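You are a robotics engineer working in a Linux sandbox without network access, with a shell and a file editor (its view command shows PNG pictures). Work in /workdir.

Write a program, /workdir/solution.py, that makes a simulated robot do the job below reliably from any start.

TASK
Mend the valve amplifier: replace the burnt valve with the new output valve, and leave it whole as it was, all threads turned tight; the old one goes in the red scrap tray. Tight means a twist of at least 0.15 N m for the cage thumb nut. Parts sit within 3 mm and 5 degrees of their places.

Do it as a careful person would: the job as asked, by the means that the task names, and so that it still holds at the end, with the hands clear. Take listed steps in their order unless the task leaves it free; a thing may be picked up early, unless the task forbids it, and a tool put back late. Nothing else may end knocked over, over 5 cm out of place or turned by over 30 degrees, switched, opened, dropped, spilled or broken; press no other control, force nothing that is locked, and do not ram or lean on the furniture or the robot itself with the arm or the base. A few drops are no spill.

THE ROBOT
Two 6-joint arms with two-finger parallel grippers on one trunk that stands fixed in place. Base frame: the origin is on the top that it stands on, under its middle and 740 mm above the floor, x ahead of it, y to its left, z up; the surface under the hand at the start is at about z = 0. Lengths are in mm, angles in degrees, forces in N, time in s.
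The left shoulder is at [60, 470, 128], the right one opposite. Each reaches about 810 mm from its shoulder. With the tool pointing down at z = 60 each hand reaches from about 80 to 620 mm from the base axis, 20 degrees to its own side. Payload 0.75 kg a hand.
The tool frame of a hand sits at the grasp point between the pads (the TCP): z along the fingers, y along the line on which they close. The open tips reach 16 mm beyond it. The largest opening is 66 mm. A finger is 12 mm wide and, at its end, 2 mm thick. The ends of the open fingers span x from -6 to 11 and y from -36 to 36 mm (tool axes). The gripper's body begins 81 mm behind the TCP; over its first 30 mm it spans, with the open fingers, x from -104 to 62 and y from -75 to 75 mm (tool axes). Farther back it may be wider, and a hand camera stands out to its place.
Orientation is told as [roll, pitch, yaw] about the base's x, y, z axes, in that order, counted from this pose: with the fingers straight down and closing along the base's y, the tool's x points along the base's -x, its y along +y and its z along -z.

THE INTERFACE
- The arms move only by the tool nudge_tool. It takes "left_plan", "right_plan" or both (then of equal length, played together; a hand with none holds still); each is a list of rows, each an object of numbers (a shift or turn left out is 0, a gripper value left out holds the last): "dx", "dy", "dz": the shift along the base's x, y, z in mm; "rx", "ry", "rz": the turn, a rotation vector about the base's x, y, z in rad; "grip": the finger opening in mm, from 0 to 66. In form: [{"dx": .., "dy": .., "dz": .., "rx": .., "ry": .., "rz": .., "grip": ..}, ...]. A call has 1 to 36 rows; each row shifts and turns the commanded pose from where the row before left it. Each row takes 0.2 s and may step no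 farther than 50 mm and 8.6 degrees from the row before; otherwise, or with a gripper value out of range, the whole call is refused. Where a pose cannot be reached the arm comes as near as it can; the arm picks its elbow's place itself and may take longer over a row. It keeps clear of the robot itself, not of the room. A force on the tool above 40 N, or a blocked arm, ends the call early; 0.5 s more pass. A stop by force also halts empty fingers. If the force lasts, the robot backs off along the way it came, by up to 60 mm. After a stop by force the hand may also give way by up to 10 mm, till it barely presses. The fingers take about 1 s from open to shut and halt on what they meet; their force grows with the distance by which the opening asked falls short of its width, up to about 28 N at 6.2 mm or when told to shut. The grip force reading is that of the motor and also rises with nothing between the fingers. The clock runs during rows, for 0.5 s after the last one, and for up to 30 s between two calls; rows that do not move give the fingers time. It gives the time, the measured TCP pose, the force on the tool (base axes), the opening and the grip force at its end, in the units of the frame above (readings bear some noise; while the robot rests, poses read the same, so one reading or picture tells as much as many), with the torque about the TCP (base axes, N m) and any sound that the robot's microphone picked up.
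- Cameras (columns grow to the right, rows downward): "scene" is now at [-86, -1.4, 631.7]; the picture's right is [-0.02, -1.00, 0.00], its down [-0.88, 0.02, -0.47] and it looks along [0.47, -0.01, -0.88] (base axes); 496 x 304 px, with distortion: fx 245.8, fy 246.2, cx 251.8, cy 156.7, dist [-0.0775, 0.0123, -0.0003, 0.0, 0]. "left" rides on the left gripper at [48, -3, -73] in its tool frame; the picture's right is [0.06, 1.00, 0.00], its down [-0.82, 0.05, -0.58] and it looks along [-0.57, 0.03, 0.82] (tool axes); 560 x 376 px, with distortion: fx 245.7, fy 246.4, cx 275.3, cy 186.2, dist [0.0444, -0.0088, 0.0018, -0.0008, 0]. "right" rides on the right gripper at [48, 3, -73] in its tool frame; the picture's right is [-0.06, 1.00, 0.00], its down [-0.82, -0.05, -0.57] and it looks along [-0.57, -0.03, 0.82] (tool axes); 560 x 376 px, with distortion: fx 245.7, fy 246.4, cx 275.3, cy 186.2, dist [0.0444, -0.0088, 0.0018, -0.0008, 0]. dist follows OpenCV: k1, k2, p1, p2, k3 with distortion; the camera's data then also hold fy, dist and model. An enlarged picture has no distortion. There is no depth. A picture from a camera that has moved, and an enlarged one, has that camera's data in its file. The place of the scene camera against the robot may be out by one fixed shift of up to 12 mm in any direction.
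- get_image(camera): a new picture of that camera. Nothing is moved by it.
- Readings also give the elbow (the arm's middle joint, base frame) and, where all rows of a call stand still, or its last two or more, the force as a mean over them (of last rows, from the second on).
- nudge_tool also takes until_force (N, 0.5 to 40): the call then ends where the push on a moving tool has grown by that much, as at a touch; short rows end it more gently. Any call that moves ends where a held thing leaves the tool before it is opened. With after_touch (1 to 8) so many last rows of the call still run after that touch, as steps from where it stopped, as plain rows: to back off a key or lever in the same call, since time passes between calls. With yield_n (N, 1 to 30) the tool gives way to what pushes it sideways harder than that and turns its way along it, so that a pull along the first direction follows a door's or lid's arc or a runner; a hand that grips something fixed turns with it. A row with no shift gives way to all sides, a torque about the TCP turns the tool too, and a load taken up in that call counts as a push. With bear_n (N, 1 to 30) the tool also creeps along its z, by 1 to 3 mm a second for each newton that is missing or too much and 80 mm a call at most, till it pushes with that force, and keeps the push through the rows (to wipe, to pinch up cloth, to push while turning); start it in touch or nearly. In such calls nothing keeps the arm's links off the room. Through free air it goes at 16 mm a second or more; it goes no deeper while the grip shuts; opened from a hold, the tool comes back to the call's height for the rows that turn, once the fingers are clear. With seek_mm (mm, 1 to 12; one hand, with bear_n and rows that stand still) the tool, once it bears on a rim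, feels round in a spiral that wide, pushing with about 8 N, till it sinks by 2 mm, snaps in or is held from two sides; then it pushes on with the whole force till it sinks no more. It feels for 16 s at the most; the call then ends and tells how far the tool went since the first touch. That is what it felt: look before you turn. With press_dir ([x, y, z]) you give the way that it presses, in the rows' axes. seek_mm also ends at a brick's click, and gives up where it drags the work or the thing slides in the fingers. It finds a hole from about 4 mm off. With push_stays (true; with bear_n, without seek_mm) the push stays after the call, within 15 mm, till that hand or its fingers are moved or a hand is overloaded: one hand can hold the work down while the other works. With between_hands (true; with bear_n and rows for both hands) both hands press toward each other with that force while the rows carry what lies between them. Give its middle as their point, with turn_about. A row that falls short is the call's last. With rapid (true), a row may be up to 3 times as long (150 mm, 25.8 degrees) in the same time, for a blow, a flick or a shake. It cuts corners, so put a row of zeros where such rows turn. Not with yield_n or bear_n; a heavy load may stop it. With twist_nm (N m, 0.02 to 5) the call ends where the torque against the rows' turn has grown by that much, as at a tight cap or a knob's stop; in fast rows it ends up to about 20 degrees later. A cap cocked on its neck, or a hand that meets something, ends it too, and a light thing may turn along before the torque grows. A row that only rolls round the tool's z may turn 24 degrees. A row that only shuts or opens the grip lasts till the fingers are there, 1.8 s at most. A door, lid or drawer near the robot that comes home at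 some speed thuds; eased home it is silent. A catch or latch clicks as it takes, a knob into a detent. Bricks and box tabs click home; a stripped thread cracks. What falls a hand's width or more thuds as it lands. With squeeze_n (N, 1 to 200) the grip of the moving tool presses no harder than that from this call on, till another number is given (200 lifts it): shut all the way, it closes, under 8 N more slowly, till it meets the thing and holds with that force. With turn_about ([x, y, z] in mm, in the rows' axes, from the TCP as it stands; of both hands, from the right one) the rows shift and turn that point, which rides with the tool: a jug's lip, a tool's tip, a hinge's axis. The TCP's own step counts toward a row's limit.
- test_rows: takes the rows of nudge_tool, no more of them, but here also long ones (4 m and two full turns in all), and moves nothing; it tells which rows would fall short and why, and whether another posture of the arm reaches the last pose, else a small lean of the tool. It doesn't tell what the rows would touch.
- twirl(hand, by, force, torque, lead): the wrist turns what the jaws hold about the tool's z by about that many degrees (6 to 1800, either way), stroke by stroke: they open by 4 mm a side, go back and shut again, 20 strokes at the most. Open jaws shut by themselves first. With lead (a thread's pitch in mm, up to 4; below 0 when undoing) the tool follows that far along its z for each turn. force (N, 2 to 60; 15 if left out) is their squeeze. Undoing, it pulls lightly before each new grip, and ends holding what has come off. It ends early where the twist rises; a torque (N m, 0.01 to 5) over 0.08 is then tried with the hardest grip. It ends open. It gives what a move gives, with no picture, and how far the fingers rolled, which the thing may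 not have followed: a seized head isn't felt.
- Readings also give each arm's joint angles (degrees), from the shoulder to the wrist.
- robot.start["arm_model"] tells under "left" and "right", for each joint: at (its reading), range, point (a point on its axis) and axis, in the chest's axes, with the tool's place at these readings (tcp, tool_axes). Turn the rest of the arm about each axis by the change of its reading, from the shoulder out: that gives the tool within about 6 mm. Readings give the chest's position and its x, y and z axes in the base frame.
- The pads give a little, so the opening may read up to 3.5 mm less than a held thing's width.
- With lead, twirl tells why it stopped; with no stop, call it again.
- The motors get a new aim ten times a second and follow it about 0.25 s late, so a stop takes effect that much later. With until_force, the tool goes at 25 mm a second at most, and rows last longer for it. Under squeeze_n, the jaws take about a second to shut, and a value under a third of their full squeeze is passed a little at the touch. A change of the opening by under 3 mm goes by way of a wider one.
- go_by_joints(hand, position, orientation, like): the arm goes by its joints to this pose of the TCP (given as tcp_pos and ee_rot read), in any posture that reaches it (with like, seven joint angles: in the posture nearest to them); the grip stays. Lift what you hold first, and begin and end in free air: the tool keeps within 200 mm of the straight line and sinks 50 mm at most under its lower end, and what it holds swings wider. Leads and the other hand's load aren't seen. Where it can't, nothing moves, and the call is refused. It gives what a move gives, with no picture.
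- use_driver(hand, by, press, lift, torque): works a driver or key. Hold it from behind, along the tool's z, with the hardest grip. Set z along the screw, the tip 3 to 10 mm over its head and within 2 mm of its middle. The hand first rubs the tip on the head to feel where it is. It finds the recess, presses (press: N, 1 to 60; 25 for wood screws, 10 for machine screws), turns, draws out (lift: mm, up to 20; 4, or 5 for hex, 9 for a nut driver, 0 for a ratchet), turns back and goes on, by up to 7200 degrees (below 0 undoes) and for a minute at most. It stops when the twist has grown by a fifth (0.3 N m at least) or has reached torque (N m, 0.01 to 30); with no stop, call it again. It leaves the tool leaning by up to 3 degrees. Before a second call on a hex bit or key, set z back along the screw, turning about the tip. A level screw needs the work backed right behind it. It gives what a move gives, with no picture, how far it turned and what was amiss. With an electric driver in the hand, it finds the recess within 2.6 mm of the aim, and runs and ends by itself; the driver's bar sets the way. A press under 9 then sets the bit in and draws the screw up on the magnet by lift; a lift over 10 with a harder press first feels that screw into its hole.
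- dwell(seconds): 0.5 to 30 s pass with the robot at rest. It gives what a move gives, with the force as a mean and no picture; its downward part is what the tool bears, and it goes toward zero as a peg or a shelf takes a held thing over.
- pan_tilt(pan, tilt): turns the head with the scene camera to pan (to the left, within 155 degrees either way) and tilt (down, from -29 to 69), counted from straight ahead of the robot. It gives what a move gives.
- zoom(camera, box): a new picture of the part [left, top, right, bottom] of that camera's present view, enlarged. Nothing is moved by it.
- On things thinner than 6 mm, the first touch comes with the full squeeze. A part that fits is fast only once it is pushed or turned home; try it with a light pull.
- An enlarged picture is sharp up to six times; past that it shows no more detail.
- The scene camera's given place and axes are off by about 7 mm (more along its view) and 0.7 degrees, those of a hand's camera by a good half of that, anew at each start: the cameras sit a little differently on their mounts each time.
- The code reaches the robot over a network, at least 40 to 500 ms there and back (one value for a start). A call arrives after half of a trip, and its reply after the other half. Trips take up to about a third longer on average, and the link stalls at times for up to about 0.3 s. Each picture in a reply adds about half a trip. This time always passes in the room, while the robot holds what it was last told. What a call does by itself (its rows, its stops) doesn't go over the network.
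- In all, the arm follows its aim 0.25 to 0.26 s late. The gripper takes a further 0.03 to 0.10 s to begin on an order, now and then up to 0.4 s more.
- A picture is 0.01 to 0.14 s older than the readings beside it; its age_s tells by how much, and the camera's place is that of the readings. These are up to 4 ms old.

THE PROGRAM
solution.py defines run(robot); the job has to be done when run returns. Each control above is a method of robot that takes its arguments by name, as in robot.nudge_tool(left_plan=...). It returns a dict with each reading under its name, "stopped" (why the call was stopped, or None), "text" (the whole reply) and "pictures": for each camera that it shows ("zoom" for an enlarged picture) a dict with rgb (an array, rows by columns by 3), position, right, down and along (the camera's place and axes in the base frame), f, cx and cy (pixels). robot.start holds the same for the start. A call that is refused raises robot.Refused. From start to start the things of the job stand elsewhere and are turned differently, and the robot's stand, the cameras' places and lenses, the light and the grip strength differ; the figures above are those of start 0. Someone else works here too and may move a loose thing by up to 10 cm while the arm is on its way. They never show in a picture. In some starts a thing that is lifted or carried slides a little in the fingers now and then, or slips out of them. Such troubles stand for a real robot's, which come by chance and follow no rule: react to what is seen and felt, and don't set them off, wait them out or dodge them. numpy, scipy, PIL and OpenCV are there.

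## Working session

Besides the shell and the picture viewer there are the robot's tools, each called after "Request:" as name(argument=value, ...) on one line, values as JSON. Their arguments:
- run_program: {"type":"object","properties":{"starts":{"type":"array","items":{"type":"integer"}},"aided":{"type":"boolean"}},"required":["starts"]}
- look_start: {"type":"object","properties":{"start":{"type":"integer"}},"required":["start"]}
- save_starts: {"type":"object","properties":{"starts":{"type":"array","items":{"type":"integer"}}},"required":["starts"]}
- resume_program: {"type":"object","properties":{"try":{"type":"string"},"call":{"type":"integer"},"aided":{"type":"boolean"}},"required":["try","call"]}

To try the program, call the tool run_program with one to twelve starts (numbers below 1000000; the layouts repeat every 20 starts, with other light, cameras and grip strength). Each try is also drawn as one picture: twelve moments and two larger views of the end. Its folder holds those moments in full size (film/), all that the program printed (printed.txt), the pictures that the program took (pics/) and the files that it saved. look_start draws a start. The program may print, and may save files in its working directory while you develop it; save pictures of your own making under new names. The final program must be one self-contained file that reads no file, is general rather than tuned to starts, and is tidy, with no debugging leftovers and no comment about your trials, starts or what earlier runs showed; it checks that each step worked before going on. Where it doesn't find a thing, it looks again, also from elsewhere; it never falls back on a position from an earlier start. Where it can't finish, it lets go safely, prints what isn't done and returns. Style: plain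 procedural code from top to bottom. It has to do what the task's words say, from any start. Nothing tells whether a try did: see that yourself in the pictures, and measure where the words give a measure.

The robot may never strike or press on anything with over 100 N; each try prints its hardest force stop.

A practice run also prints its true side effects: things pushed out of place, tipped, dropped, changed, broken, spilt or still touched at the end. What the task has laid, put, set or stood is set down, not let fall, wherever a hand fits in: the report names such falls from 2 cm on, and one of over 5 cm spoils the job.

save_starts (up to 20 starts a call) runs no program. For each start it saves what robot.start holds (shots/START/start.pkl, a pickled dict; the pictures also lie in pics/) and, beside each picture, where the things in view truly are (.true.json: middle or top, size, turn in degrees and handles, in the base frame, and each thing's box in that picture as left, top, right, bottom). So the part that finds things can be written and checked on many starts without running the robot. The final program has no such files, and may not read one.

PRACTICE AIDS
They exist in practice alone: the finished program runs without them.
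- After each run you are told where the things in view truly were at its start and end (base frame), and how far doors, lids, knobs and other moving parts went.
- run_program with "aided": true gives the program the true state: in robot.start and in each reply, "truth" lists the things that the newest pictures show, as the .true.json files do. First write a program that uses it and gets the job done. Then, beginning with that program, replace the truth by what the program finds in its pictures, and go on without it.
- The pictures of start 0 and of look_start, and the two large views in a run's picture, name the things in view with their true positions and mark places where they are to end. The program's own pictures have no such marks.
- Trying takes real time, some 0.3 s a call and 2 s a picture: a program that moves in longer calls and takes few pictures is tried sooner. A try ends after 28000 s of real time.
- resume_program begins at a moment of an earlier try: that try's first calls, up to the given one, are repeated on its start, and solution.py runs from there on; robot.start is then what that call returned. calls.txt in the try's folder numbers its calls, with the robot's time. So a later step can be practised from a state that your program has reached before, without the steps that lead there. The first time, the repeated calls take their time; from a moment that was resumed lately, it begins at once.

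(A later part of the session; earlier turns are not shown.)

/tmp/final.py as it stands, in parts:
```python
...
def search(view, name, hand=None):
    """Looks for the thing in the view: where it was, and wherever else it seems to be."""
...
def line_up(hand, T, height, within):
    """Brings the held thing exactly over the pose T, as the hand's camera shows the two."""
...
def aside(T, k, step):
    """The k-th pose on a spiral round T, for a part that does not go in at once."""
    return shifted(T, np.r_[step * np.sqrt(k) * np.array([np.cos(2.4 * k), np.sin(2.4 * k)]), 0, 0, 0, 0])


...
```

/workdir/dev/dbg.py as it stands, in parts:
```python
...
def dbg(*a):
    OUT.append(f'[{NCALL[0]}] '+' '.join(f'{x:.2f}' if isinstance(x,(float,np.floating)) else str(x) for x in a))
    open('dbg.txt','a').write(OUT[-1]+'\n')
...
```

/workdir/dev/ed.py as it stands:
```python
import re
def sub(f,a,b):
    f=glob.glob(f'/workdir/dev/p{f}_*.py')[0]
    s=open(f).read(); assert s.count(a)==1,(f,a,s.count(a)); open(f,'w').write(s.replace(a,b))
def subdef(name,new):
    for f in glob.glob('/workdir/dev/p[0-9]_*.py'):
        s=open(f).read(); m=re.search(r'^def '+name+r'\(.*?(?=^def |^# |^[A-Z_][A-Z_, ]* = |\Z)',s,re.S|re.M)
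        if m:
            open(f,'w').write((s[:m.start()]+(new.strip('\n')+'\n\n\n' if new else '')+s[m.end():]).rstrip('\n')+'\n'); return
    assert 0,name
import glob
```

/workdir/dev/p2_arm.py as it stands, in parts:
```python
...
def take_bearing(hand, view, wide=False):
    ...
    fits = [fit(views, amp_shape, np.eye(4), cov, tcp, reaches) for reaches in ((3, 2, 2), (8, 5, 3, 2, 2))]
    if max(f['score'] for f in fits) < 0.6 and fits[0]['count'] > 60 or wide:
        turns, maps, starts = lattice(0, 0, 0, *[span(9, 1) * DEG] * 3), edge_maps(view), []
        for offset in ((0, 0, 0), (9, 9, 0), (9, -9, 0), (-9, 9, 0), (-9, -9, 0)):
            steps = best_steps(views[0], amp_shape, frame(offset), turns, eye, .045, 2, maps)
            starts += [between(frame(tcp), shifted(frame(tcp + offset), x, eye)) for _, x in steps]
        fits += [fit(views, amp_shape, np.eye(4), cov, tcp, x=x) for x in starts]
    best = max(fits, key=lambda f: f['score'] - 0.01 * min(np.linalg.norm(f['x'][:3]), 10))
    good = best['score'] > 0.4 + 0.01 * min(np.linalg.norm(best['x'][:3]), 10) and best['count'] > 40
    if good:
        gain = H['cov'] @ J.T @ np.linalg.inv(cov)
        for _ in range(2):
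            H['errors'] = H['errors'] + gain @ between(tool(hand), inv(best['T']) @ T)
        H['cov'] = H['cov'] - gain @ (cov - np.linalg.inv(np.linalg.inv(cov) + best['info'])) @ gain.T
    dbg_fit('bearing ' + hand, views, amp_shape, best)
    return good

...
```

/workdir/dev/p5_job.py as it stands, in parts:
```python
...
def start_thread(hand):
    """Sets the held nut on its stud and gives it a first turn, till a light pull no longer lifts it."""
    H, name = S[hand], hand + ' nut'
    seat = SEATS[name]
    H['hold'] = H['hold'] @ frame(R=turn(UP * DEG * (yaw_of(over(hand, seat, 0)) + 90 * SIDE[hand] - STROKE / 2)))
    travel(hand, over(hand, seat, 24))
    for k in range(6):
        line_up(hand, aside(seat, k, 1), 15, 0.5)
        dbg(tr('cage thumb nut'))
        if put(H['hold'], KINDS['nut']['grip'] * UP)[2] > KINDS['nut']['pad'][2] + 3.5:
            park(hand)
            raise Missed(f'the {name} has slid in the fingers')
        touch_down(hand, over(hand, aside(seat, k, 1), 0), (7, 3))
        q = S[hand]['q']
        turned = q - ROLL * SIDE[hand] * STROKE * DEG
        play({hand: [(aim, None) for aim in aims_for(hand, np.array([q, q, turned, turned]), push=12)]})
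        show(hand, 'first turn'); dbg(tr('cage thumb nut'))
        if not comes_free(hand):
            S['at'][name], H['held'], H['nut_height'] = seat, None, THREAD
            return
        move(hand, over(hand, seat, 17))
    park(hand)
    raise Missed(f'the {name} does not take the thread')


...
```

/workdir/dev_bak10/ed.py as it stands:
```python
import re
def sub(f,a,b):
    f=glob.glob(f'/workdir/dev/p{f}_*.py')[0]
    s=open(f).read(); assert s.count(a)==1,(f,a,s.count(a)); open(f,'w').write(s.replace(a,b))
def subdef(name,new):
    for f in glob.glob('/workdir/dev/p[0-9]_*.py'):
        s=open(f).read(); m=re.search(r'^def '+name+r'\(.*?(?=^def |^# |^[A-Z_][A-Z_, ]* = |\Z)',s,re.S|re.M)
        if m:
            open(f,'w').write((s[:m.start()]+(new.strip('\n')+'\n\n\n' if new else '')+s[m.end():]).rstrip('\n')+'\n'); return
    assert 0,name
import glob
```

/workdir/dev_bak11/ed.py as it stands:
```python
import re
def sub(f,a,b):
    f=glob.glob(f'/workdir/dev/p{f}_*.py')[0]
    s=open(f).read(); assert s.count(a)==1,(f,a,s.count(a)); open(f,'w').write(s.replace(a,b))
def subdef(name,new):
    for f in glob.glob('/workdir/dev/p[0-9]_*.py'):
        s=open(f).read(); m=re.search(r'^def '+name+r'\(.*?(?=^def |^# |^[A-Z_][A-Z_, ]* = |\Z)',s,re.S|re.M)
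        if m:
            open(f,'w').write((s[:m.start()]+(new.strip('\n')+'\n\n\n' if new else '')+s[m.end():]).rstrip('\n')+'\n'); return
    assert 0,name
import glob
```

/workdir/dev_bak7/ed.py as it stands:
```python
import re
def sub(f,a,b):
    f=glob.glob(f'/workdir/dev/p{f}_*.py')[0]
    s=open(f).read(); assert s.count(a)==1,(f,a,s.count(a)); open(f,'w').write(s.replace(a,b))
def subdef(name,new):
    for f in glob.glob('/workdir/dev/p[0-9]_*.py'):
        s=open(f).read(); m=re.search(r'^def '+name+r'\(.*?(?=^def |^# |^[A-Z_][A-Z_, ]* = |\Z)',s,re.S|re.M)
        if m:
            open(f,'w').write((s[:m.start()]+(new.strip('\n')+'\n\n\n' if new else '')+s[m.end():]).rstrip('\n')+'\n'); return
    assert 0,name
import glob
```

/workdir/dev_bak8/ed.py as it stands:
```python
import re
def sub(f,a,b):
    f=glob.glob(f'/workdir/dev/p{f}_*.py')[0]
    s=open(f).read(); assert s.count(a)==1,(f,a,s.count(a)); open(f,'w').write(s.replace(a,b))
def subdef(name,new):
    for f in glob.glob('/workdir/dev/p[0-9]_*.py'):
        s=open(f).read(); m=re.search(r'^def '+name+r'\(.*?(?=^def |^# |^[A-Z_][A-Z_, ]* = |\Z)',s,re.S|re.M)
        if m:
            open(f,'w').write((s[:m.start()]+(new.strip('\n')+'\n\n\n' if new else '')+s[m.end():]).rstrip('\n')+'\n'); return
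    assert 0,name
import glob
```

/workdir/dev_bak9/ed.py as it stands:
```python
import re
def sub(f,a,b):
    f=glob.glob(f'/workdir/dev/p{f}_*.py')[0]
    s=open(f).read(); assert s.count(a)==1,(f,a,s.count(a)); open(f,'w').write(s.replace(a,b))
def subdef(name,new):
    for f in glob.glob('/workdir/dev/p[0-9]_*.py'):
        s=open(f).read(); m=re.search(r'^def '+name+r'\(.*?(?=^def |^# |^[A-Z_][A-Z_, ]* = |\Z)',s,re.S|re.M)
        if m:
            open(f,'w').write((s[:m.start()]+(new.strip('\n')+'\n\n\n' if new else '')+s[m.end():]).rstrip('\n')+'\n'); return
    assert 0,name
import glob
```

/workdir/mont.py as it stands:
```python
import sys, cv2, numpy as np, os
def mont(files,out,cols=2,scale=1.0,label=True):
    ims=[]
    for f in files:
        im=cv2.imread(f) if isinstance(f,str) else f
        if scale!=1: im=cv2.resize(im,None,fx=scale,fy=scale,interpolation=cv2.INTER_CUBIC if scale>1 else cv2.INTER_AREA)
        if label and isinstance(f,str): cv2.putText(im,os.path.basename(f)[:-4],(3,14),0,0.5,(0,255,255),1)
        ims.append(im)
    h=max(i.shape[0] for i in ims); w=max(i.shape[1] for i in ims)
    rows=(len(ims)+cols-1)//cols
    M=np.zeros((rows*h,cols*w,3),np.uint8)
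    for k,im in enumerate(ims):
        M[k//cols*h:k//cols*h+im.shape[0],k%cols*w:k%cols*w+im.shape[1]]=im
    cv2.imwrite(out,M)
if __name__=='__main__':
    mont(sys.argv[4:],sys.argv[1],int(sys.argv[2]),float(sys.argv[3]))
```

View /tmp/m.png

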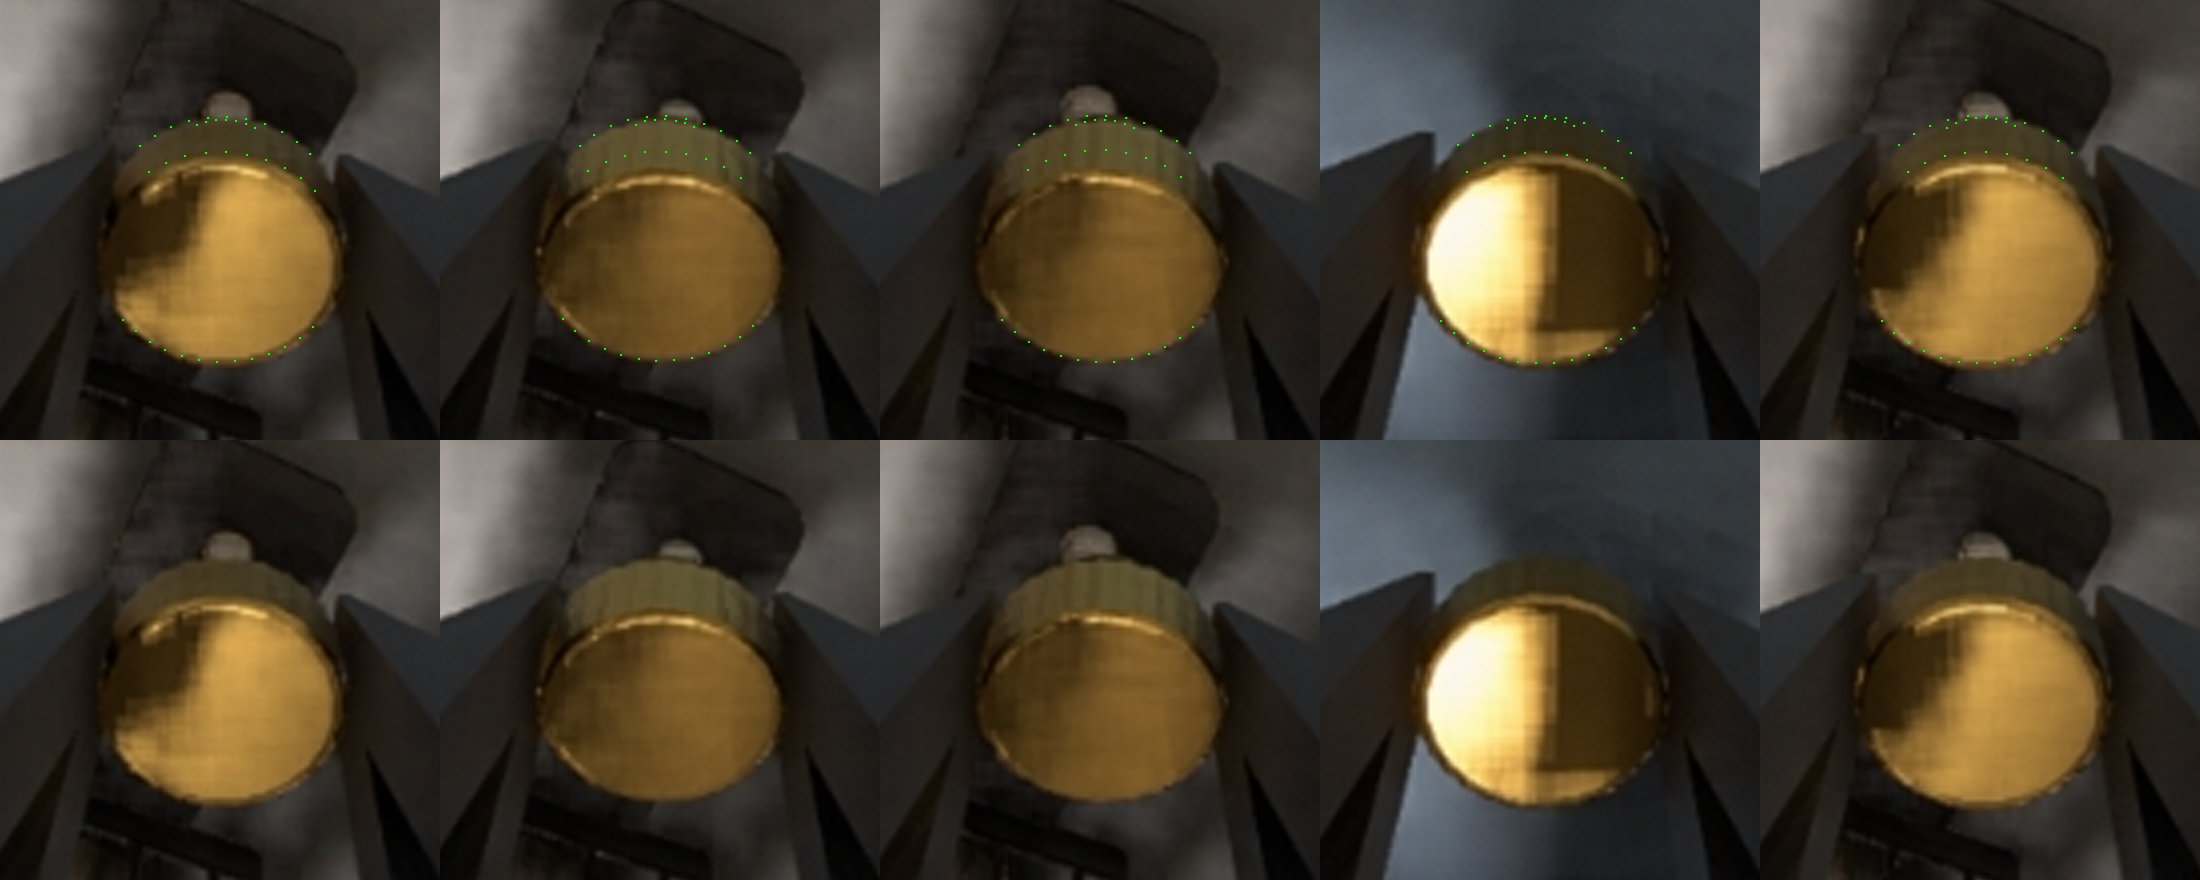

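```bash
cd /workdir; python3 - <<'E'
import glob,re,collections
c=collections.Counter()
for d in sorted(glob.glob('runs/03[1-9]_*')+glob.glob('runs/04[0-8]_*')):
    try: L=open(d+'/dbg.txt').read().split('\n')
    except: continue
    k=0
    for l in L:
        if 'first turn' in l: k+=1
        if k and ('strokes' in l): c[k]+=1; k>1 and print(d,k); k=0
        if k and 'TROUBLE' in l: c[f'fail{k}']+=1; print(d,k,l[:100]); k=0
print(c)
# lateral error at first touch
import numpy as np
E=[]
for d in sorted(glob.glob('runs/03[13]_*')+glob.glob('runs/04[38]_*')):
    L=open(d+'/dbg.txt').read().split('\n')
    for a,b in zip(L,L[1:]):
        if 'touched' in a and 'first turn' in b:
            E.append([float(x) for x in re.search(r'\] touched \w+ \S+ \[([^\]]*)\]',a).group(1).split()][:3])
E=np.array(E); print(len(E), np.percentile(np.hypot(E[:,0],E[:,1]),[50,75,90,97]), np.percentile(E[:,2],[3,25,50,75,97]))
# bearing scores
B=[]
for d in sorted(glob.glob('runs/03[13]_*')+glob.glob('runs/04[38]_*')):
    s=[(float(m.group(1)),int(m.group(2))) for m in re.finditer(r'bearing \w+ score (\S+) n (\d+)',open(d+'/dbg.txt').read())]
    s=np.array([a for a,n in s if n>60]); B.append((d[5:],round(s.min(),2),round(np.median(s),2)))
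print(sorted(B,key=lambda b:b[1])[:8])
E
python3 mont.py /tmp/m.png 3 1 runs/048_start608/f0378_bearing_right0.jpg runs/048_start608/f0384_bearing_right0.jpg runs/048_start608/f0387_bearing_right0.jpg
```

```text
runs/031_start210 2
runs/043_start501 1 [294] TROUBLE putting the thumb nuts on the right nut slipped out of the fingers 
runs/043_start505 3
runs/048_start608 6 [320] TROUBLE putting the thumb nuts on the left nut does not take the thread 
runs/048_start611 2
Counter({1: 92, 2: 2, 'fail1': 1, 3: 1, 'fail6': 1})
101 [0.560803   0.91181138 1.30770792 2.04619158] [-8.83 -6.97 -6.47 -6.04 -5.31]
[('048_start608', np.float64(0.39), np.float64(0.71)), ('048_start619', np.float64(0.44), np.float64(0.7)), ('043_start509', np.float64(0.45), np.float64(0.68)), ('043_start519', np.float64(0.46), np.float64(0.62)), ('031_start207', np.float64(0.47), np.float64(0.69)), ('033_start300', np.float64(0.47), np.float64(0.64)), ('043_start513', np.float64(0.47), np.float64(0.74)), ('048_start606', np.float64(0.47), np.float64(0.69))]
```

View /tmp/m.png

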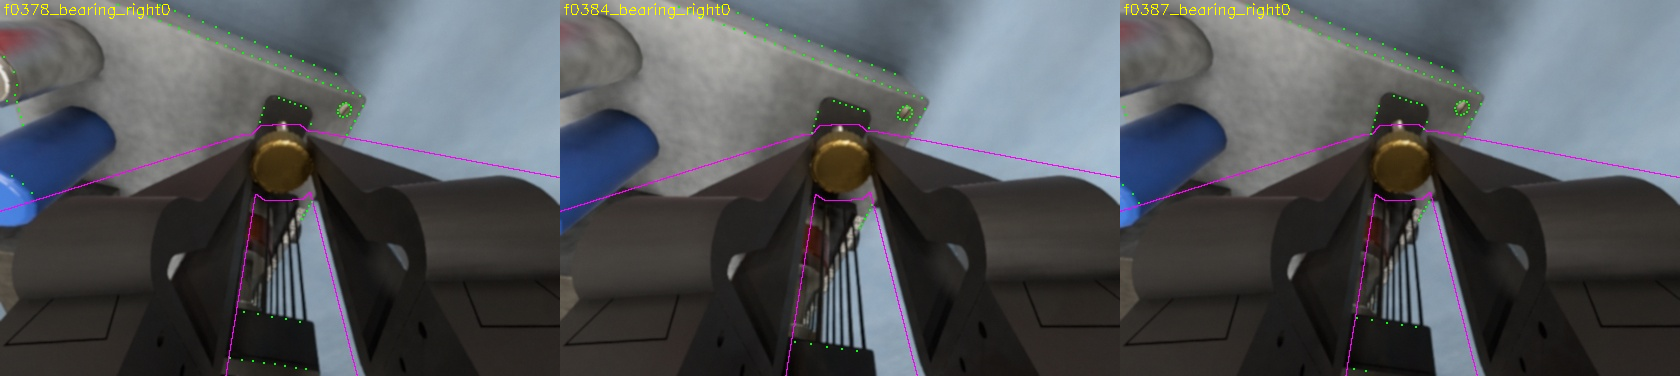

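```bash
cd /workdir; python3 - <<'E'
import glob; exec(open('/workdir/dev/ed.py').read())
sub(2,"best['score'] > 0.4 + 0.01 * min(np.linalg.norm(best['x'][:3]), 10) and","best['score'] > 0.33 + 0.017 * min(np.linalg.norm(best['x'][:3]), 10) and")
sub(5,"""    for k in range(6):
        line_up(hand, aside(seat, k, 1), 15, 0.5)""","""    for k in range(3):
        line_up(hand, aside(seat, k, 1), 15, 0.5)""")
E
sed -n '/^\[20[5-9]\]/,/^\[27[0-9]\]/p' runs/048_start602/dbg.txt | cut -c1-250 | grep -v settled | head -70; grep -l "cage slipped" runs/03[13]_*/dbg.txt runs/04[38]_*/dbg.txt; grep -h "slipped" runs/03[13]_*/dbg.txt runs/04[38]_*/dbg.txt
```

```text
[205] right nut at [ -88.61 -187.76    0.  ] score 0.62 n 71 x [-0.06 -0.16  0.01] [ 0.01  0.01 -0.  ]
[206] cage at [105.4  339.83   0.  ] score 0.85 n 337 x [1.61 1.63 0.23] [0.19 0.04 0.39]
[207] burnt valve at [  90.39 -271.6     4.  ] score 0.77 n 166 x [-1.12  1.08 -0.28] [ 0.07 -0.02 -0.61]
[207] survey {'tray': '[  92.34 -275.52    0.12] tilt [-0.03 -0.06] yaw 0.0', 'left nut': '[ 39.09 210.44   0.06] tilt [-0.01  0.02] yaw 0.0', 'right nut': '[ -88.56 -187.81    0.01] tilt [0.01 0.01] yaw -0.0', 'cage': '[105.3  339.95   0.23] tilt [0
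[207] take cage left [105.37 339.63  93.73] tilt [0.19 0.04] yaw -89.6
[207] travel left 0 [[105.0, 339.0, 151.0]] ends [110.78  38.96] 14
[209] bearing left score 0.63 n 152 x [-0.23  0.57 -0.02] [ 0.09 -0.02 -0.07]
[209] sight cage score 0.72 n 183 x [-0.43 -0.59  0.83] [-0.38  0.4  -0.15]
[211] bearing left score 0.65 n 113 x [0.21 0.35 0.01] [-0.02  0.02  0.01]
[211] sight cage score 0.76 n 182 x [-0.17 -0.12  0.1 ] [ 0.02  0.12 -0.04]
[216] shut left t 467.00 [104.6  339.63  93.46] tilt [-0.12  0.6 ] yaw -89.8 F [2.5, 1.1, 6.9] T [-0.07, 0.32, -0.04] gap 53.60 gf 30.70 q6 -81.30
[217] pull left t 468.50 [105.2  339.5  100.17] tilt [-0.19  0.2 ] yaw -89.9 F [-0.3, -0.2, -5.8] T [-0.01, -0.07, 0.02] gap 53.60 gf 31.00 q6 -81.20
[219] hold cage score 0.72 n 171 x [ 0.82 -0.03 19.41] [0.38 0.28 0.14]
[219] travel left 6 [[2.0, 261.0, 272.0], [-0.0, 220.0, 272.0]] ends [ 1.32 29.75] 14
[220]    >> nudge_tool stopped in row 1 (left hand): the held thing left the tool; the commanded pose is now the measured one | STOPPED stopped in row 1 (left hand): the held thing left the tool; the commanded pose is now the measured one
[220] TROUBLE putting the cage back the cage slipped out of the fingers 
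[223] travel left 0 [[51.0, 235.0, 260.0]] ends [ 84.83 106.96] 14
[228] amp score 0.85 n 442 x [-1.53 -1.18  0.85] [-0.2   0.23 -0.07]
[228] amp moved by [ 0.21  0.05 -0.  ] 0.00
[230] tray at [  92.1  -275.56    0.  ] score 0.80 n 160 x [-0.59 -0.88  0.07] [ 0.01 -0.05  0.04]
[231] left nut at [ 38.88 210.39   0.  ] score 0.64 n 89 x [-0.    0.03  0.09] [-0.02  0.02 -0.  ]
[232] right nut at [ -88.78 -187.85    0.  ] score 0.63 n 71 x [-0.04 -0.13  0.01] [ 0.01  0.01 -0.  ]
[233] burnt valve at [  90.25 -271.67    4.  ] score 0.77 n 166 x [-1.14  1.05 -0.28] [ 0.07 -0.02 -0.65]
[234] cage at [104. 348.   0.] score 0.85 n 337 x [ 1.38  0.65 -1.81] [-0.34  0.75 -0.44]
[234] survey {'tray': '[  92.33 -275.64    0.07] tilt [ 0.01 -0.05] yaw 0.0', 'left nut': '[ 38.99 210.53   0.09] tilt [-0.02  0.02] yaw 0.0', 'right nut': '[ -88.71 -187.87    0.01] tilt [0.01 0.01] yaw -0.0', 'burnt valve': '[  89.84 -314.69   21.3
[236] tray at [  92.31 -275.64    0.  ] score 0.80 n 160 x [-0.9  -0.77  0.11] [-0.02 -0.05 -0.01]
[237] left nut at [ 38.99 210.54   0.  ] score 0.66 n 89 x [-0.    0.09  0.07] [-0.02  0.03 -0.  ]
[238] right nut at [ -88.71 -187.88    0.  ] score 0.63 n 71 x [-0.09 -0.14  0.02] [ 0.02  0.   -0.  ]
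[239] burnt valve at [  90.32 -271.72    4.  ] score 0.78 n 166 x [-1.31  1.12 -0.24] [ 0.07 -0.02 -0.6 ]
[240] cage at [106.07 340.82   0.  ] score 0.86 n 337 x [1.44 1.2  0.27] [0.27 0.07 0.09]
[240] survey {'tray': '[  92.22 -275.62    0.11] tilt [-0.02 -0.05] yaw -0.0', 'left nut': '[ 39.09 210.73   0.07] tilt [-0.02  0.03] yaw 0.0', 'right nut': '[ -88.69 -187.91    0.02] tilt [0.02 0.  ] yaw -0.0', 'burnt valve': '[  89.77 -314.67   21.
[240] take cage left [105.89 340.14  93.77] tilt [0.27 0.07] yaw -89.9
[240] travel left 0 [[106.0, 340.0, 151.0]] ends [106.96  38.96] 14
[242] bearing left score 0.64 n 149 x [-0.5   0.45  0.41] [ 0.06 -0.03 -0.02]
[242] sight cage score 0.73 n 183 x [-0.77 -1.7   0.25] [-0.51  0.32 -0.12]
[244] bearing left score 0.63 n 112 x [0.16 0.21 0.03] [-0.   -0.    0.01]
[244] sight cage score 0.74 n 182 x [0.16 0.02 0.11] [ 0.01  0.03 -0.07]
[246] shut left t 509.00 [105.52 339.56  94.34] tilt [-0.34  0.33] yaw -89.9 F [-2.2, -2.0, 3.5] T [0.03, -0.24, 0.05] gap 53.70 gf 30.30 q6 -81.70
[247] pull left t 510.40 [106.42 338.54 101.63] tilt [-0.62  0.02] yaw -89.9 F [-0.4, -1.8, -6.7] T [0.01, -0.07, 0.06] gap 53.70 gf 30.80 q6 -81.80
[249] hold cage score 0.78 n 170 x [ 0.13 -0.07 -0.27] [0.33 0.18 0.04]
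[249] travel left 6 [[36.0, 270.0, 253.0], [0.0, 221.0, 253.0]] ends [18.88 29.75] 14
[252] bearing left score 0.81 n 50 x [ 0.06 -0.04  0.01] [-0.   -0.03 -0.  ]
[252] hold cage score 0.83 n 170 x [0.07 0.06 0.15] [-0.07  0.07 -0.04]
[254] bearing left score 0.73 n 82 x [-0.14 -0.03  0.5 ] [ 0.03 -0.03 -0.04]
[254] hold cage score 0.77 n 170 x [-0.02  0.06 -0.07] [-0.26  0.07 -0.07]
[261] bearing left score 0.75 n 81 x [-0.16 -0.03  0.2 ] [0.06 0.02 0.  ]
[261] hold cage score 0.77 n 170 x [-0.    0.02 -0.  ] [-0.19 -0.02 -0.03]
[267] touched left -3 [-0.23  0.01  0.36 -0.02  0.07 -0.2 ] [2.3, -0.7, 8.3]
[268] hold cage score 0.75 n 170 x [-0.12 -0.03  0.07] [ 0.24 -0.18  0.02]
[268] [[  -0.39  121.7    55.13]
 [   0.73 -122.29   55.54]] []
[271] STEP putting the thumb nuts on 545.20
runs/033_start317/dbg.txt
runs/043_start513/dbg.txt
runs/048_start602/dbg.txt
[50] TROUBLE undoing the thumb nuts the left nut slipped out of the fingers 
[881] TROUBLE putting the thumb nuts on the left nut slipped out of the fingers 
[232] TROUBLE putting the cage back the cage slipped out of the fingers 
[294] TROUBLE putting the thumb nuts on the right nut slipped out of the fingers 
[54] TROUBLE undoing the thumb nuts the left nut slipped out of the fingers 
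[212] TROUBLE putting the cage back the cage slipped out of the fingers 
[723] TROUBLE fitting the new valve the new valve slipped out of the fingers 
[220] TROUBLE putting the cage back the cage slipped out of the fingers 
```

View /workdir/runs/048_start602/film.png

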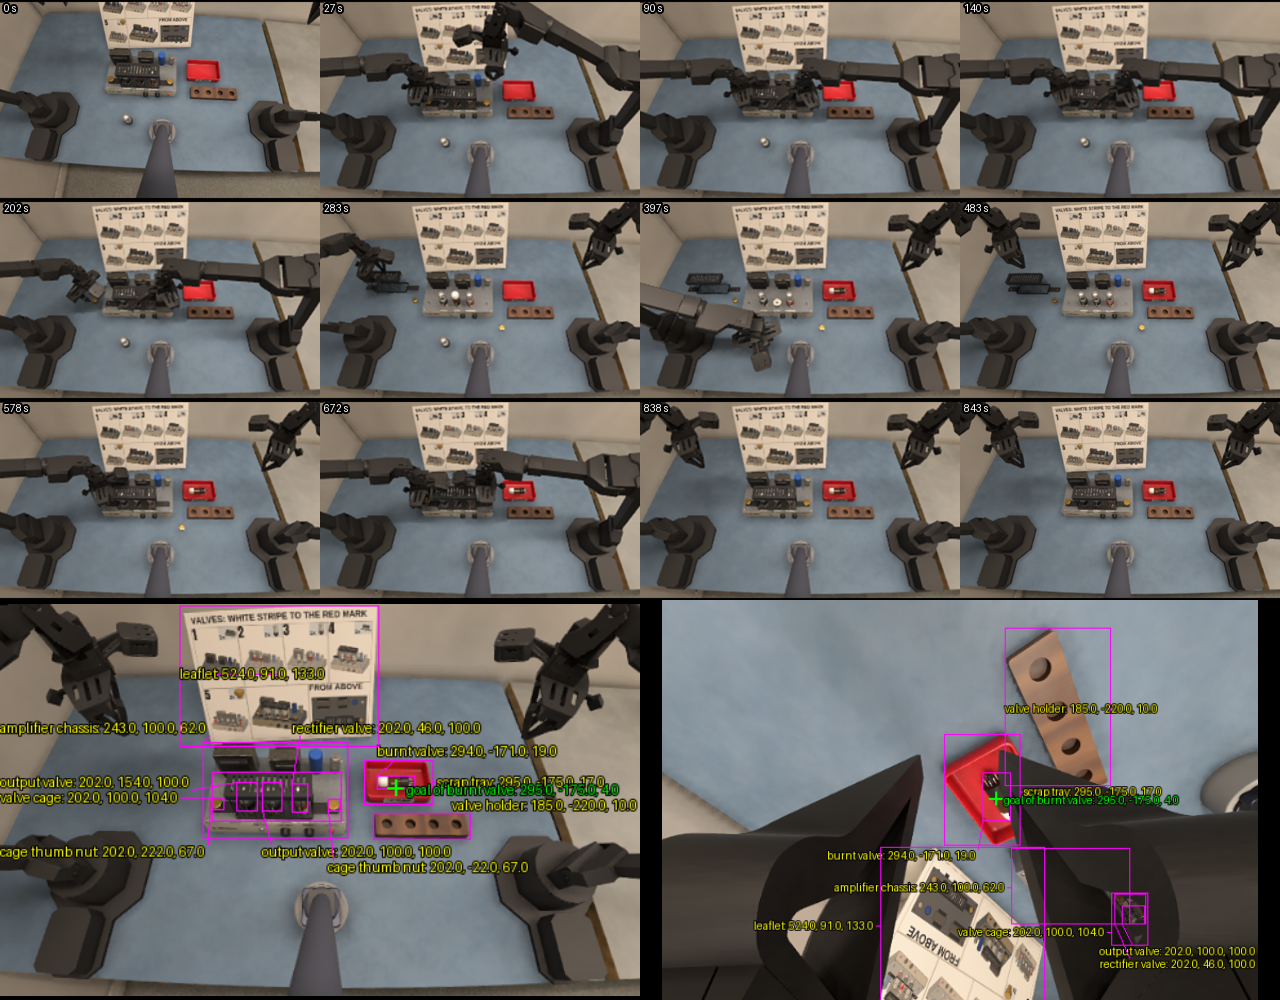

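```bash
cd /workdir; ls -d runs/04[0-4]*; cat dev/h7.py; cut -c1-210 runs/042*/dbg.txt | grep -v "settled\|travel" | head -60
```

```text
runs/040_start400
runs/041_start400
runs/041_start402
runs/041_start403
runs/041_start404
runs/041_start407
runs/041_start408
runs/041_start409
runs/041_start411
runs/041_start413
runs/041_start416
runs/041_start417
runs/041_start419
runs/042_start409
runs/043_start500
runs/043_start501
runs/043_start502
runs/043_start503
runs/043_start505
runs/043_start507
runs/043_start509
runs/043_start510
runs/043_start513
runs/043_start515
runs/043_start518
runs/043_start519
runs/044_start518
_show=show
def show(h,tag=''):
    if tag=='tipping':
        call('get_image',camera=h); r=S['now']; dbg(tag,put(tool(h),FINGERTIPS),'F',r[h+'_force'],tr('valve cage'))
    else: _show(h,tag)
def body():
    right_cage()
    scene_view(); dbg('tipping end',tr('valve cage'))
[143] right cage [149.19 309.83  26.7 ] tilt [19.34 87.28] yaw -12.3 89.40 left [([196.0, 298.0, 27.0], -102.0, 90)]
[145] bearing left score 0.00 n 0 x [0. 0. 0.] [0. 0. 0.]
[145] sight cage score 0.64 n 161 x [ 0.17 -0.21  0.49] [-0.12  0.48 -0.1 ]
[151] touched left -4 [ 0.38  0.26 -1.02  0.04 -0.17  0.13] [-0.8, 2.4, 16.8]
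[153] tipping [155.74 307.82  55.7 ] F [4.4, -2.2, 5.4] [([195.0, 298.0, 27.0], -102.0, 89)]
[155] tipping [150.81 309.12  55.61] F [7.3, -2.2, 4.7] [([193.0, 299.0, 31.0], -102.0, 85)]
[157] tipping [147.42 310.63  55.52] F [6.8, -1.6, 4.6] [([190.0, 299.0, 31.0], -103.0, 85)]
[159] tipping [144.02 311.32  55.42] F [7.0, -1.5, 4.6] [([187.0, 299.0, 31.0], -104.0, 85)]
[161] tipping [141.35 312.    55.54] F [8.2, -0.5, 6.2] [([186.0, 299.0, 32.0], -104.0, 84)]
[163] tipping [138.33 312.64  55.65] F [6.6, -0.6, 7.6] [([184.0, 300.0, 34.0], -104.0, 81)]
[165] tipping [135.21 313.24  55.88] F [5.8, 0.7, 10.2] [([182.0, 300.0, 37.0], -104.0, 78)]
[167] tipping [133.73 313.77  55.31] F [4.2, 0.5, 16.0] [([181.0, 300.0, 38.0], -104.0, 76)]
[169] tipping [133.52 313.6   55.13] F [2.9, 1.9, 22.5] [([181.0, 300.0, 38.0], -104.0, 76)]
[171] tipping [133.17 313.67  55.24] F [6.3, 2.6, 26.0] [([180.0, 300.0, 38.0], -104.0, 75)]
[173] tipping [133.34 313.67  55.08] F [6.9, 1.1, 31.2] [([180.0, 300.0, 38.0], -104.0, 75)]
[175] tipping end [([180.0, 300.0, 27.0], -104.0, 90)]
```

```bash
cd /workdir; for d in runs/039* runs/040* runs/041*; do n=$(grep -c "right cage" $d/dbg.txt); [ $n -gt 0 ] && echo $d && grep "right cage\|TROUBLE" $d/dbg.txt | cut -c1-200 | head -12; done
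```

```text
runs/039_start400
[231] right cage [-127.73  169.6    24.45] tilt [-88.09 -13.78] yaw 98.9 89.16 left [([-139.0, 210.0, 27.0], 9.0, 90)]
runs/040_start400
[231] right cage [-127.73  169.6    24.45] tilt [-88.09 -13.78] yaw 98.9 89.16 left [([-139.0, 210.0, 27.0], 9.0, 90)]
runs/041_start409
[94] TROUBLE off the cage slipped out of the fingers 
[123] right cage [ 35.97 252.59  59.37] tilt [-15.46 -67.47] yaw -11.4 110.78 None [([77.0, 239.0, 46.0], -102.0, 112)]
[143] right cage [149.19 309.83  26.7 ] tilt [19.34 87.28] yaw -12.3 89.40 left [([196.0, 298.0, 27.0], -102.0, 90)]
[163] TROUBLE off stopped in row 2 (left hand): the force on the tool passed its limit at 41 N (the readings are from after the stop); the commanded pose is now the measured one 
[188] right cage [131.25 314.22  28.35] tilt [28.17 84.98] yaw -18.1 89.53 None [([177.0, 298.0, 27.0], -108.0, 90)]
[208] right cage [158.26 346.62  28.42] tilt [29.17 84.55] yaw -18.8 89.44 None [([204.0, 330.0, 27.0], -109.0, 90)]
[228] right cage [157.57 350.02  28.51] tilt [29.53 84.44] yaw -19.0 89.46 None [([203.0, 333.0, 27.0], -109.0, 90)]
[248] right cage [154.03 359.36  28.21] tilt [-16.27  87.98] yaw 10.7 89.47 None [([201.0, 366.0, 27.0], -79.0, 90)]
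[268] right cage [152.97 324.01  28.38] tilt [30.44 84.1 ] yaw -19.6 89.44 None [([198.0, 306.0, 27.0], -110.0, 90)]
[281] TROUBLE off there is no good grip on the cage 
runs/041_start413
[110] TROUBLE off the cage slipped out of the fingers 
[136] right cage [-13.82 219.31  57.06] tilt [-13.26 -89.34] yaw 1.8 90.07 None [([34.0, 219.0, 59.0], -89.0, 90)]
[160] right cage [ 53.88 284.65  28.1 ] tilt [45.85 77.08] yaw -30.7 89.68 left [([96.0, 260.0, 27.0], -121.0, 90)]
[179] TROUBLE off stopped in row 2 (left hand): the force on the tool passed its limit at 43 N (the readings are from after the stop); the commanded pose is now the measured one 
[204] right cage [ 42.26 290.33  28.3 ] tilt [44.45 77.89] yaw -29.7 89.68 None [([85.0, 266.0, 27.0], -120.0, 90)]
[224] right cage [ 71.79 287.69  27.98] tilt [44.8  77.75] yaw -30.0 89.73 left [([115.0, 263.0, 27.0], -120.0, 90)]
[244] TROUBLE off stopped in row 2 (left hand): the force on the tool passed its limit at 42 N (the readings are from after the stop); the commanded pose is now the measured one 
```

```bash
cd /workdir; for d in runs/039_start400 runs/040_start400; do echo $d; grep "tipping\|touched\|TROUBLE\|MISSED" $d/dbg.txt | cut -c1-170 | head -28; done; sed -n '/^\[160\]/,/^\[180\]/p' runs/041_start413/dbg.txt | grep "tipping\|touched" | cut -c1-170; cat dev/g4.py; for d in runs/041*; do echo $d $(tail -1 $d/dbg.txt | cut -c1-150); done
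```

```text
runs/039_start400
[237] touched left 0 [ 0.15 -0.2  -3.9  -0.06 -0.12  0.21] [1.1, -5.6, 14.4]
[239] tipping [-133.1   173.     58.73] F [1.9, 0.0, 14.4] [([-139.0, 210.0, 27.0], 9.0, 89)]
[241] tipping [-132.31  167.79   58.87] F [-0.2, 7.2, 14.4] [([-138.0, 207.0, 32.0], 9.0, 84)]
[243] tipping [-131.28  162.43   58.52] F [0.7, 4.4, 16.0] [([-138.0, 204.0, 36.0], 9.0, 78)]
[245] tipping [-130.48  156.78   57.39] F [-0.1, 3.6, 13.6] [([-137.0, 199.0, 41.0], 9.0, 72)]
[247] tipping [-129.69  151.54   56.19] F [1.5, 1.5, 11.8] [([-137.0, 195.0, 44.0], 9.0, 66)]
[249] tipping [-129.21  147.43   54.49] F [1.0, 2.1, 10.7] [([-136.0, 191.0, 47.0], 9.0, 61)]
[251] tipping [-128.42  143.98   52.71] F [1.0, 1.9, 8.7] [([-136.0, 188.0, 49.0], 9.0, 57)]
[253] tipping [-127.88  140.42   51.76] F [1.1, 2.0, 8.9] [([-135.0, 185.0, 50.0], 9.0, 53)]
[255] tipping [-127.43  137.61   50.65] F [1.1, 1.6, 9.9] [([-135.0, 182.0, 52.0], 9.0, 50)]
[257] tipping [-127.68  132.91   46.01] F [1.0, 1.5, 3.7] [([-141.0, 212.0, 29.0], 10.0, 88)]
[259] tipping [-129.36  133.19   41.15] F [-0.8, 7.1, 0.8] [([-140.0, 208.0, 27.0], 10.0, 90)]
[261] tipping [-129.03  131.53   38.08] F [-1.0, 7.3, 1.3] [([-140.0, 208.0, 27.0], 10.0, 90)]
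[263] tipping [-128.29  127.72   35.5 ] F [-1.9, 7.0, 0.5] [([-140.0, 208.0, 27.0], 10.0, 90)]
[265] tipping [-128.18  125.27   32.3 ] F [-0.8, 6.9, 0.5] [([-140.0, 208.0, 27.0], 10.0, 90)]
[267] tipping [-128.09  123.16   28.64] F [-0.3, 6.5, 1.2] [([-140.0, 208.0, 27.0], 10.0, 90)]
[269] tipping [-127.67  120.92   28.02] F [-1.1, 5.0, 1.5] [([-140.0, 208.0, 27.0], 10.0, 90)]
[271] tipping [-127.22  120.28   22.51] F [-2.8, 7.7, 1.0] [([-140.0, 208.0, 27.0], 10.0, 90)]
[273] tipping [-126.69  118.62   20.75] F [-0.9, 7.3, 0.7] [([-140.0, 208.0, 27.0], 10.0, 90)]
[275] tipping [-126.61  117.69   15.65] F [-1.6, 4.6, 2.0] [([-140.0, 208.0, 27.0], 10.0, 90)]
[277] tipping [-126.48  116.7    14.04] F [-0.8, 6.8, 0.9] [([-140.0, 208.0, 27.0], 10.0, 90)]
[279] tipping [-126.28  115.23    8.6 ] F [0.0, 3.0, 1.3] [([-140.0, 208.0, 27.0], 10.0, 90)]
[281] tipping [-126.26  115.14    8.5 ] F [-0.2, 1.3, 1.3] [([-140.0, 208.0, 27.0], 10.0, 90)]
runs/040_start400
[237] touched left 0 [ 0.1   0.35 -4.98  0.32 -0.06  0.01] [1.8, -8.0, 14.5]
[239] tipping [-132.89  172.69   58.71] F [2.1, 0.8, 14.4] [([-139.0, 210.0, 27.0], 9.0, 90)]
[241] tipping [-132.02  168.18   59.05] F [2.1, 8.1, 15.4] [([-139.0, 207.0, 32.0], 9.0, 84)]
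[243] tipping [-131.17  161.7    58.39] F [1.2, 4.3, 13.6] [([-138.0, 203.0, 37.0], 9.0, 78)]
[245] tipping [-130.28  156.66   57.58] F [0.5, 3.8, 12.7] [([-137.0, 200.0, 40.0], 9.0, 72)]
[247] tipping [-129.69  151.83   56.27] F [1.1, 2.6, 11.6] [([-137.0, 196.0, 44.0], 9.0, 67)]
[249] tipping [-129.01  147.34   54.59] F [0.2, 3.0, 9.4] [([-136.0, 192.0, 47.0], 9.0, 62)]
[251] tipping [-128.36  143.74   52.71] F [-0.2, 3.0, 8.0] [([-136.0, 188.0, 49.0], 9.0, 57)]
[253] tipping [-127.81  140.79   51.55] F [0.8, 3.7, 9.6] [([-135.0, 185.0, 50.0], 9.0, 54)]
[255] tipping [-127.43  136.68   49.95] F [-0.3, 2.4, 8.2] [([-135.0, 182.0, 52.0], 9.0, 50)]
[257] tipping [-126.65  133.08   48.34] F [1.4, 2.4, 8.9] [([-134.0, 178.0, 53.0], 9.0, 45)]
[259] tipping [-128.71  132.52   41.76] F [-0.1, 5.7, 0.7] [([-142.0, 212.0, 27.0], 10.0, 90)]
[261] tipping [-128.74  130.78   38.26] F [-1.0, 7.6, 0.4] [([-142.0, 212.0, 27.0], 10.0, 90)]
[263] tipping [-128.27  127.51   35.38] F [-1.1, 6.3, 0.9] [([-142.0, 212.0, 27.0], 10.0, 90)]
[265] tipping [-127.85  124.61   32.39] F [-0.8, 8.0, 1.8] [([-142.0, 212.0, 27.0], 10.0, 90)]
[267] tipping [-127.53  122.82   29.11] F [-1.1, 7.5, 1.2] [([-142.0, 212.0, 27.0], 10.0, 90)]
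[269] tipping [-127.38  120.82   28.53] F [-0.3, 6.3, 0.3] [([-142.0, 212.0, 27.0], 10.0, 90)]
[271] tipping [-127.11  120.5    22.5 ] F [-0.5, 6.0, 1.6] [([-142.0, 212.0, 27.0], 10.0, 90)]
[273] tipping [-126.73  118.89   18.22] F [-2.2, 6.4, 0.9] [([-142.0, 212.0, 27.0], 10.0, 90)]
[275] tipping [-126.57  117.53   17.64] F [-0.2, 2.6, -0.2] [([-142.0, 212.0, 27.0], 10.0, 90)]
[277] tipping [-126.38  115.84   12.62] F [-1.2, 4.4, 2.8] [([-142.0, 212.0, 27.0], 10.0, 90)]
[279] tipping [-125.82  114.78    9.72] F [0.4, -0.2, 1.8] [([-142.0, 212.0, 27.0], 10.0, 90)]
[281] tipping [-125.86  115.23    6.56] F [-0.2, -1.6, 2.5] [([-142.0, 212.0, 27.0], 10.0, 90)]
[283] tipping end [([-142.0, 212.0, 27.0], 10.0, 90)]
[166] touched left 0 [ 0.68  0.01 -0.52  0.22 -0.02  0.24] [0.1, -1.8, 6.6]
[167] tipping left t 390.00 [ 63.39 278.21  71.54] tilt [-2.34 -4.46] yaw -30.8 F [0.6, -2.1, 5.6] T [-0.13, -0.02, 0.12] gap 40.30 gf 0.60 q6 -11.20
[168] tipping left t 390.90 [ 59.28 280.44  71.78] tilt [-2.35 -4.43] yaw -31.1 F [5.7, -3.4, 5.7] T [-0.17, 0.01, 0.17] gap 39.80 gf 0.10 q6 -11.60
[169] tipping left t 391.90 [ 56.19 281.36  71.71] tilt [-2.36 -4.43] yaw -31.1 F [6.5, -2.7, 5.4] T [-0.15, -0.02, 0.09] gap 39.80 gf 0.00 q6 -11.60
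[170] tipping left t 392.90 [ 52.59 283.18  71.65] tilt [-2.36 -4.42] yaw -31.2 F [6.0, -2.6, 4.8] T [-0.13, -0.04, 0.13] gap 40.10 gf 0.00 q6 -11.80
[171] tipping left t 393.80 [ 49.29 284.8   71.69] tilt [-2.34 -4.53] yaw -31.5 F [4.9, -4.0, 6.8] T [0.03, 0.0, 0.05] gap 40.20 gf 0.00 q6 -12.30
[172] tipping left t 394.80 [ 46.18 286.62  71.92] tilt [-2.44 -4.7 ] yaw -31.5 F [4.4, -3.7, 10.1] T [-0.03, 0.0, 0.05] gap 40.20 gf 0.00 q6 -12.50
[173] tipping left t 395.80 [ 44.76 287.52  71.54] tilt [-2.49 -4.78] yaw -31.6 F [4.4, -3.6, 10.8] T [0.05, -0.01, 0.05] gap 40.20 gf 0.00 q6 -12.70
[174] tipping left t 396.70 [ 41.85 289.22  71.48] tilt [-2.61 -5.16] yaw -31.7 F [2.6, -3.8, 13.9] T [0.1, -0.04, 0.0] gap 40.20 gf 0.00 q6 -13.10
[175] tipping left t 397.70 [ 41.32 289.6   71.29] tilt [-2.91 -5.68] yaw -31.7 F [1.5, -2.5, 22.7] T [-0.12, -0.18, -0.04] gap 40.20 gf 0.00 q6 -13.20
[176] tipping left t 398.70 [ 40.12 290.29  70.81] tilt [-2.92 -5.9 ] yaw -31.7 F [1.9, -2.7, 26.9] T [-0.08, -0.02, -0.06] gap 40.20 gf 0.00 q6 -13.20
[177] tipping left t 399.70 [ 39.61 290.67  70.63] tilt [-2.97 -6.22] yaw -31.6 F [2.7, -3.1, 32.3] T [-0.16, 0.05, -0.08] gap 40.20 gf 0.10 q6 -13.20
[178] tipping left t 400.60 [ 37.61 291.67  70.46] tilt [-2.98 -6.44] yaw -31.6 F [0.3, -3.0, 38.1] T [-0.03, 0.01, -0.03] gap 40.20 gf 0.00 q6 -13.30
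[230] touched left 0 [ 0.05 -0.34 -0.63 -0.27 -0.31  0.05] [0.1, -0.4, 3.5]
[231] tipping left t 480.20 [ 83.48 284.21  71.42] tilt [-2.12 -4.19] yaw -30.0 F [4.9, -1.7, 8.8] T [-0.13, 0.15, -0.06] gap 40.20 gf 0.10 q6 -12.80
[232] tipping left t 481.10 [ 79.08 286.66  71.57] tilt [-1.97 -3.93] yaw -29.9 F [6.6, -3.0, 5.2] T [-0.14, 0.0, 0.09] gap 40.20 gf 0.10 q6 -12.80
[233] tipping left t 482.10 [ 76.39 288.18  71.5 ] tilt [-1.84 -3.88] yaw -29.9 F [6.2, -4.2, 5.4] T [-0.12, -0.04, 0.11] gap 40.20 gf 0.10 q6 -12.90
[234] tipping left t 483.10 [ 73.19 290.    71.44] tilt [-1.84 -3.87] yaw -30.0 F [5.2, -4.5, 4.4] T [-0.08, -0.02, 0.1] gap 40.20 gf 0.60 q6 -13.10
[235] tipping left t 484.00 [ 70.68 291.72  71.56] tilt [-1.89 -3.95] yaw -30.1 F [5.3, -5.0, 6.2] T [-0.09, 0.12, 0.1] gap 40.10 gf 0.40 q6 -13.50
[236] tipping left t 485.00 [ 67.06 294.26  71.41] tilt [-1.89 -3.95] yaw -30.0 F [5.7, -3.4, 6.6] T [-0.14, 0.03, 0.05] gap 40.10 gf 0.10 q6 -13.70
[237] tipping left t 486.00 [ 64.35 295.66  71.63] tilt [-2.02 -4.21] yaw -29.9 F [6.0, -4.0, 9.0] T [-0.13, 0.13, 0.07] gap 40.00 gf 0.00 q6 -13.90
[238] tipping left t 486.90 [ 62.14 297.06  71.57] tilt [-2.07 -4.52] yaw -29.9 F [4.6, -3.3, 11.4] T [-0.13, 0.12, 0.06] gap 40.00 gf 0.30 q6 -14.20
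[239] tipping left t 487.90 [ 61.22 297.64  71.49] tilt [-2.22 -5.  ] yaw -30.0 F [5.2, -3.7, 15.7] T [-0.22, 0.13, 0.07] gap 40.20 gf 0.20 q6 -14.40
[240] tipping left t 488.90 [ 61.7  297.49  71.39] tilt [-2.48 -5.65] yaw -30.2 F [4.9, -2.7, 22.9] T [-0.35, 0.2, -0.08] gap 40.00 gf 1.20 q6 -14.70
[241] tipping left t 489.90 [ 61.18 297.65  71.31] tilt [-2.71 -6.32] yaw -30.1 F [6.8, -3.6, 26.8] T [-0.46, 0.23, -0.03] gap 39.90 gf 0.10 q6 -14.70
[242] tipping left t 490.80 [ 61.96 297.39  71.32] tilt [-2.99 -7.08] yaw -30.0 F [7.6, -5.2, 31.2] T [-0.54, 0.28, 0.01] gap 39.80 gf 0.60 q6 -14.70
[243] tipping left t 491.80 [ 60.84 298.08  71.43] tilt [-3.16 -7.44] yaw -30.0 F [7.1, -5.5, 37.4] T [-0.61, 0.27, 0.05] gap 39.80 gf 0.40 q6 -14.90
# practice only: lets go of the cage once at random on its way, to try the recovery
_follow=follow
RNG=np.random.default_rng(); ARMED=[0]
def follow(hand,Q,opening=None,push=None):
    if S[hand]['held']=='cage' and ARMED[0] and len(Q)>7 and push is None:
        P=(true_chain(hand,Q)[2]@S[hand]['hold'])[:,:3,3]
        ks=[k for k in range(1,len(Q)) if abs(P[k,1])>ARMED[0]]
        if ks:
            ARMED[0]=0; k=ks[0]
            _follow(hand,Q[:k+1],opening,push)
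            dbg('DROP',pose_str(tool(hand)@S[hand]['hold']))
            call('nudge_tool',**{hand+'_plan':[dict(grip=66)]})
            set_grip(hand,0)
            raise Missed('dropped, and held again')
    return _follow(hand,Q,opening,push)
_survey=survey
def survey(*a):
    _survey(*a)
    if 'cage' in a:
        T=S['at']['cage']; dbg('CAGE',put(T,middle_of('cage')),round(yaw_of(T)-90),round(tilt_of(T)),tr('valve cage'))
def off():
    take_cage_off()
    if tilt_of(S['at']['cage'])>5 or S['at']['cage'][2,3]>8: park(take_cage(lambda h,G: lean_of(G)<40))
    survey('cage')
def body():
    do_steps(STEPS[:2])
    ARMED[0]=RNG.uniform(10,260)
    ok=attempt('off',off) or any(attempt('off',regroup,off) for _ in range(2))
    scene_view(); print('OK' if ok else 'FAILED',tr('valve cage'),S['now']['time'])
runs/041_start400 [153] CAGE [ 57.35 341.7 48. ] -90 0 [([58.0, 340.0, 48.0], -90.0, 0)]
runs/041_start402 [160] CAGE [135.65 389.58 47.92] -90 0 [([135.0, 387.0, 48.0], -90.0, 0)]
runs/041_start403 [167] CAGE [ 54.95 341.9 48.02] -90 0 [([55.0, 340.0, 48.0], -90.0, 0)]
runs/041_start404 [170] CAGE [152.68 391.87 46.71] -90 0 [([152.0, 389.0, 48.0], -90.0, 0)]
runs/041_start407 [166] CAGE [105.92 326.23 48.4 ] -90 0 [([106.0, 324.0, 48.0], -90.0, 0)]
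runs/041_start408 [158] CAGE [104.57 324.44 48.92] -90 0 [([105.0, 323.0, 48.0], -90.0, 0)]
runs/041_start409 [281] TROUBLE off there is no good grip on the cage
runs/041_start411 [172] TROUBLE off the cage is not where it was
runs/041_start413 [244] TROUBLE off stopped in row 2 (left hand): the force on the tool passed its limit at 42 N (the readings are from after the stop); the commanded p
runs/041_start416 [156] CAGE [138.67 390.31 47.9 ] -90 0 [([138.0, 389.0, 48.0], -90.0, 0)]
runs/041_start417 [157] CAGE [ 55.59 342.19 47.96] -90 0 [([56.0, 341.0, 48.0], -90.0, 0)]
runs/041_start419 [165] CAGE [169.28 375.94 48.56] -90 1 [([169.0, 373.0, 48.0], -90.0, 0)]
```

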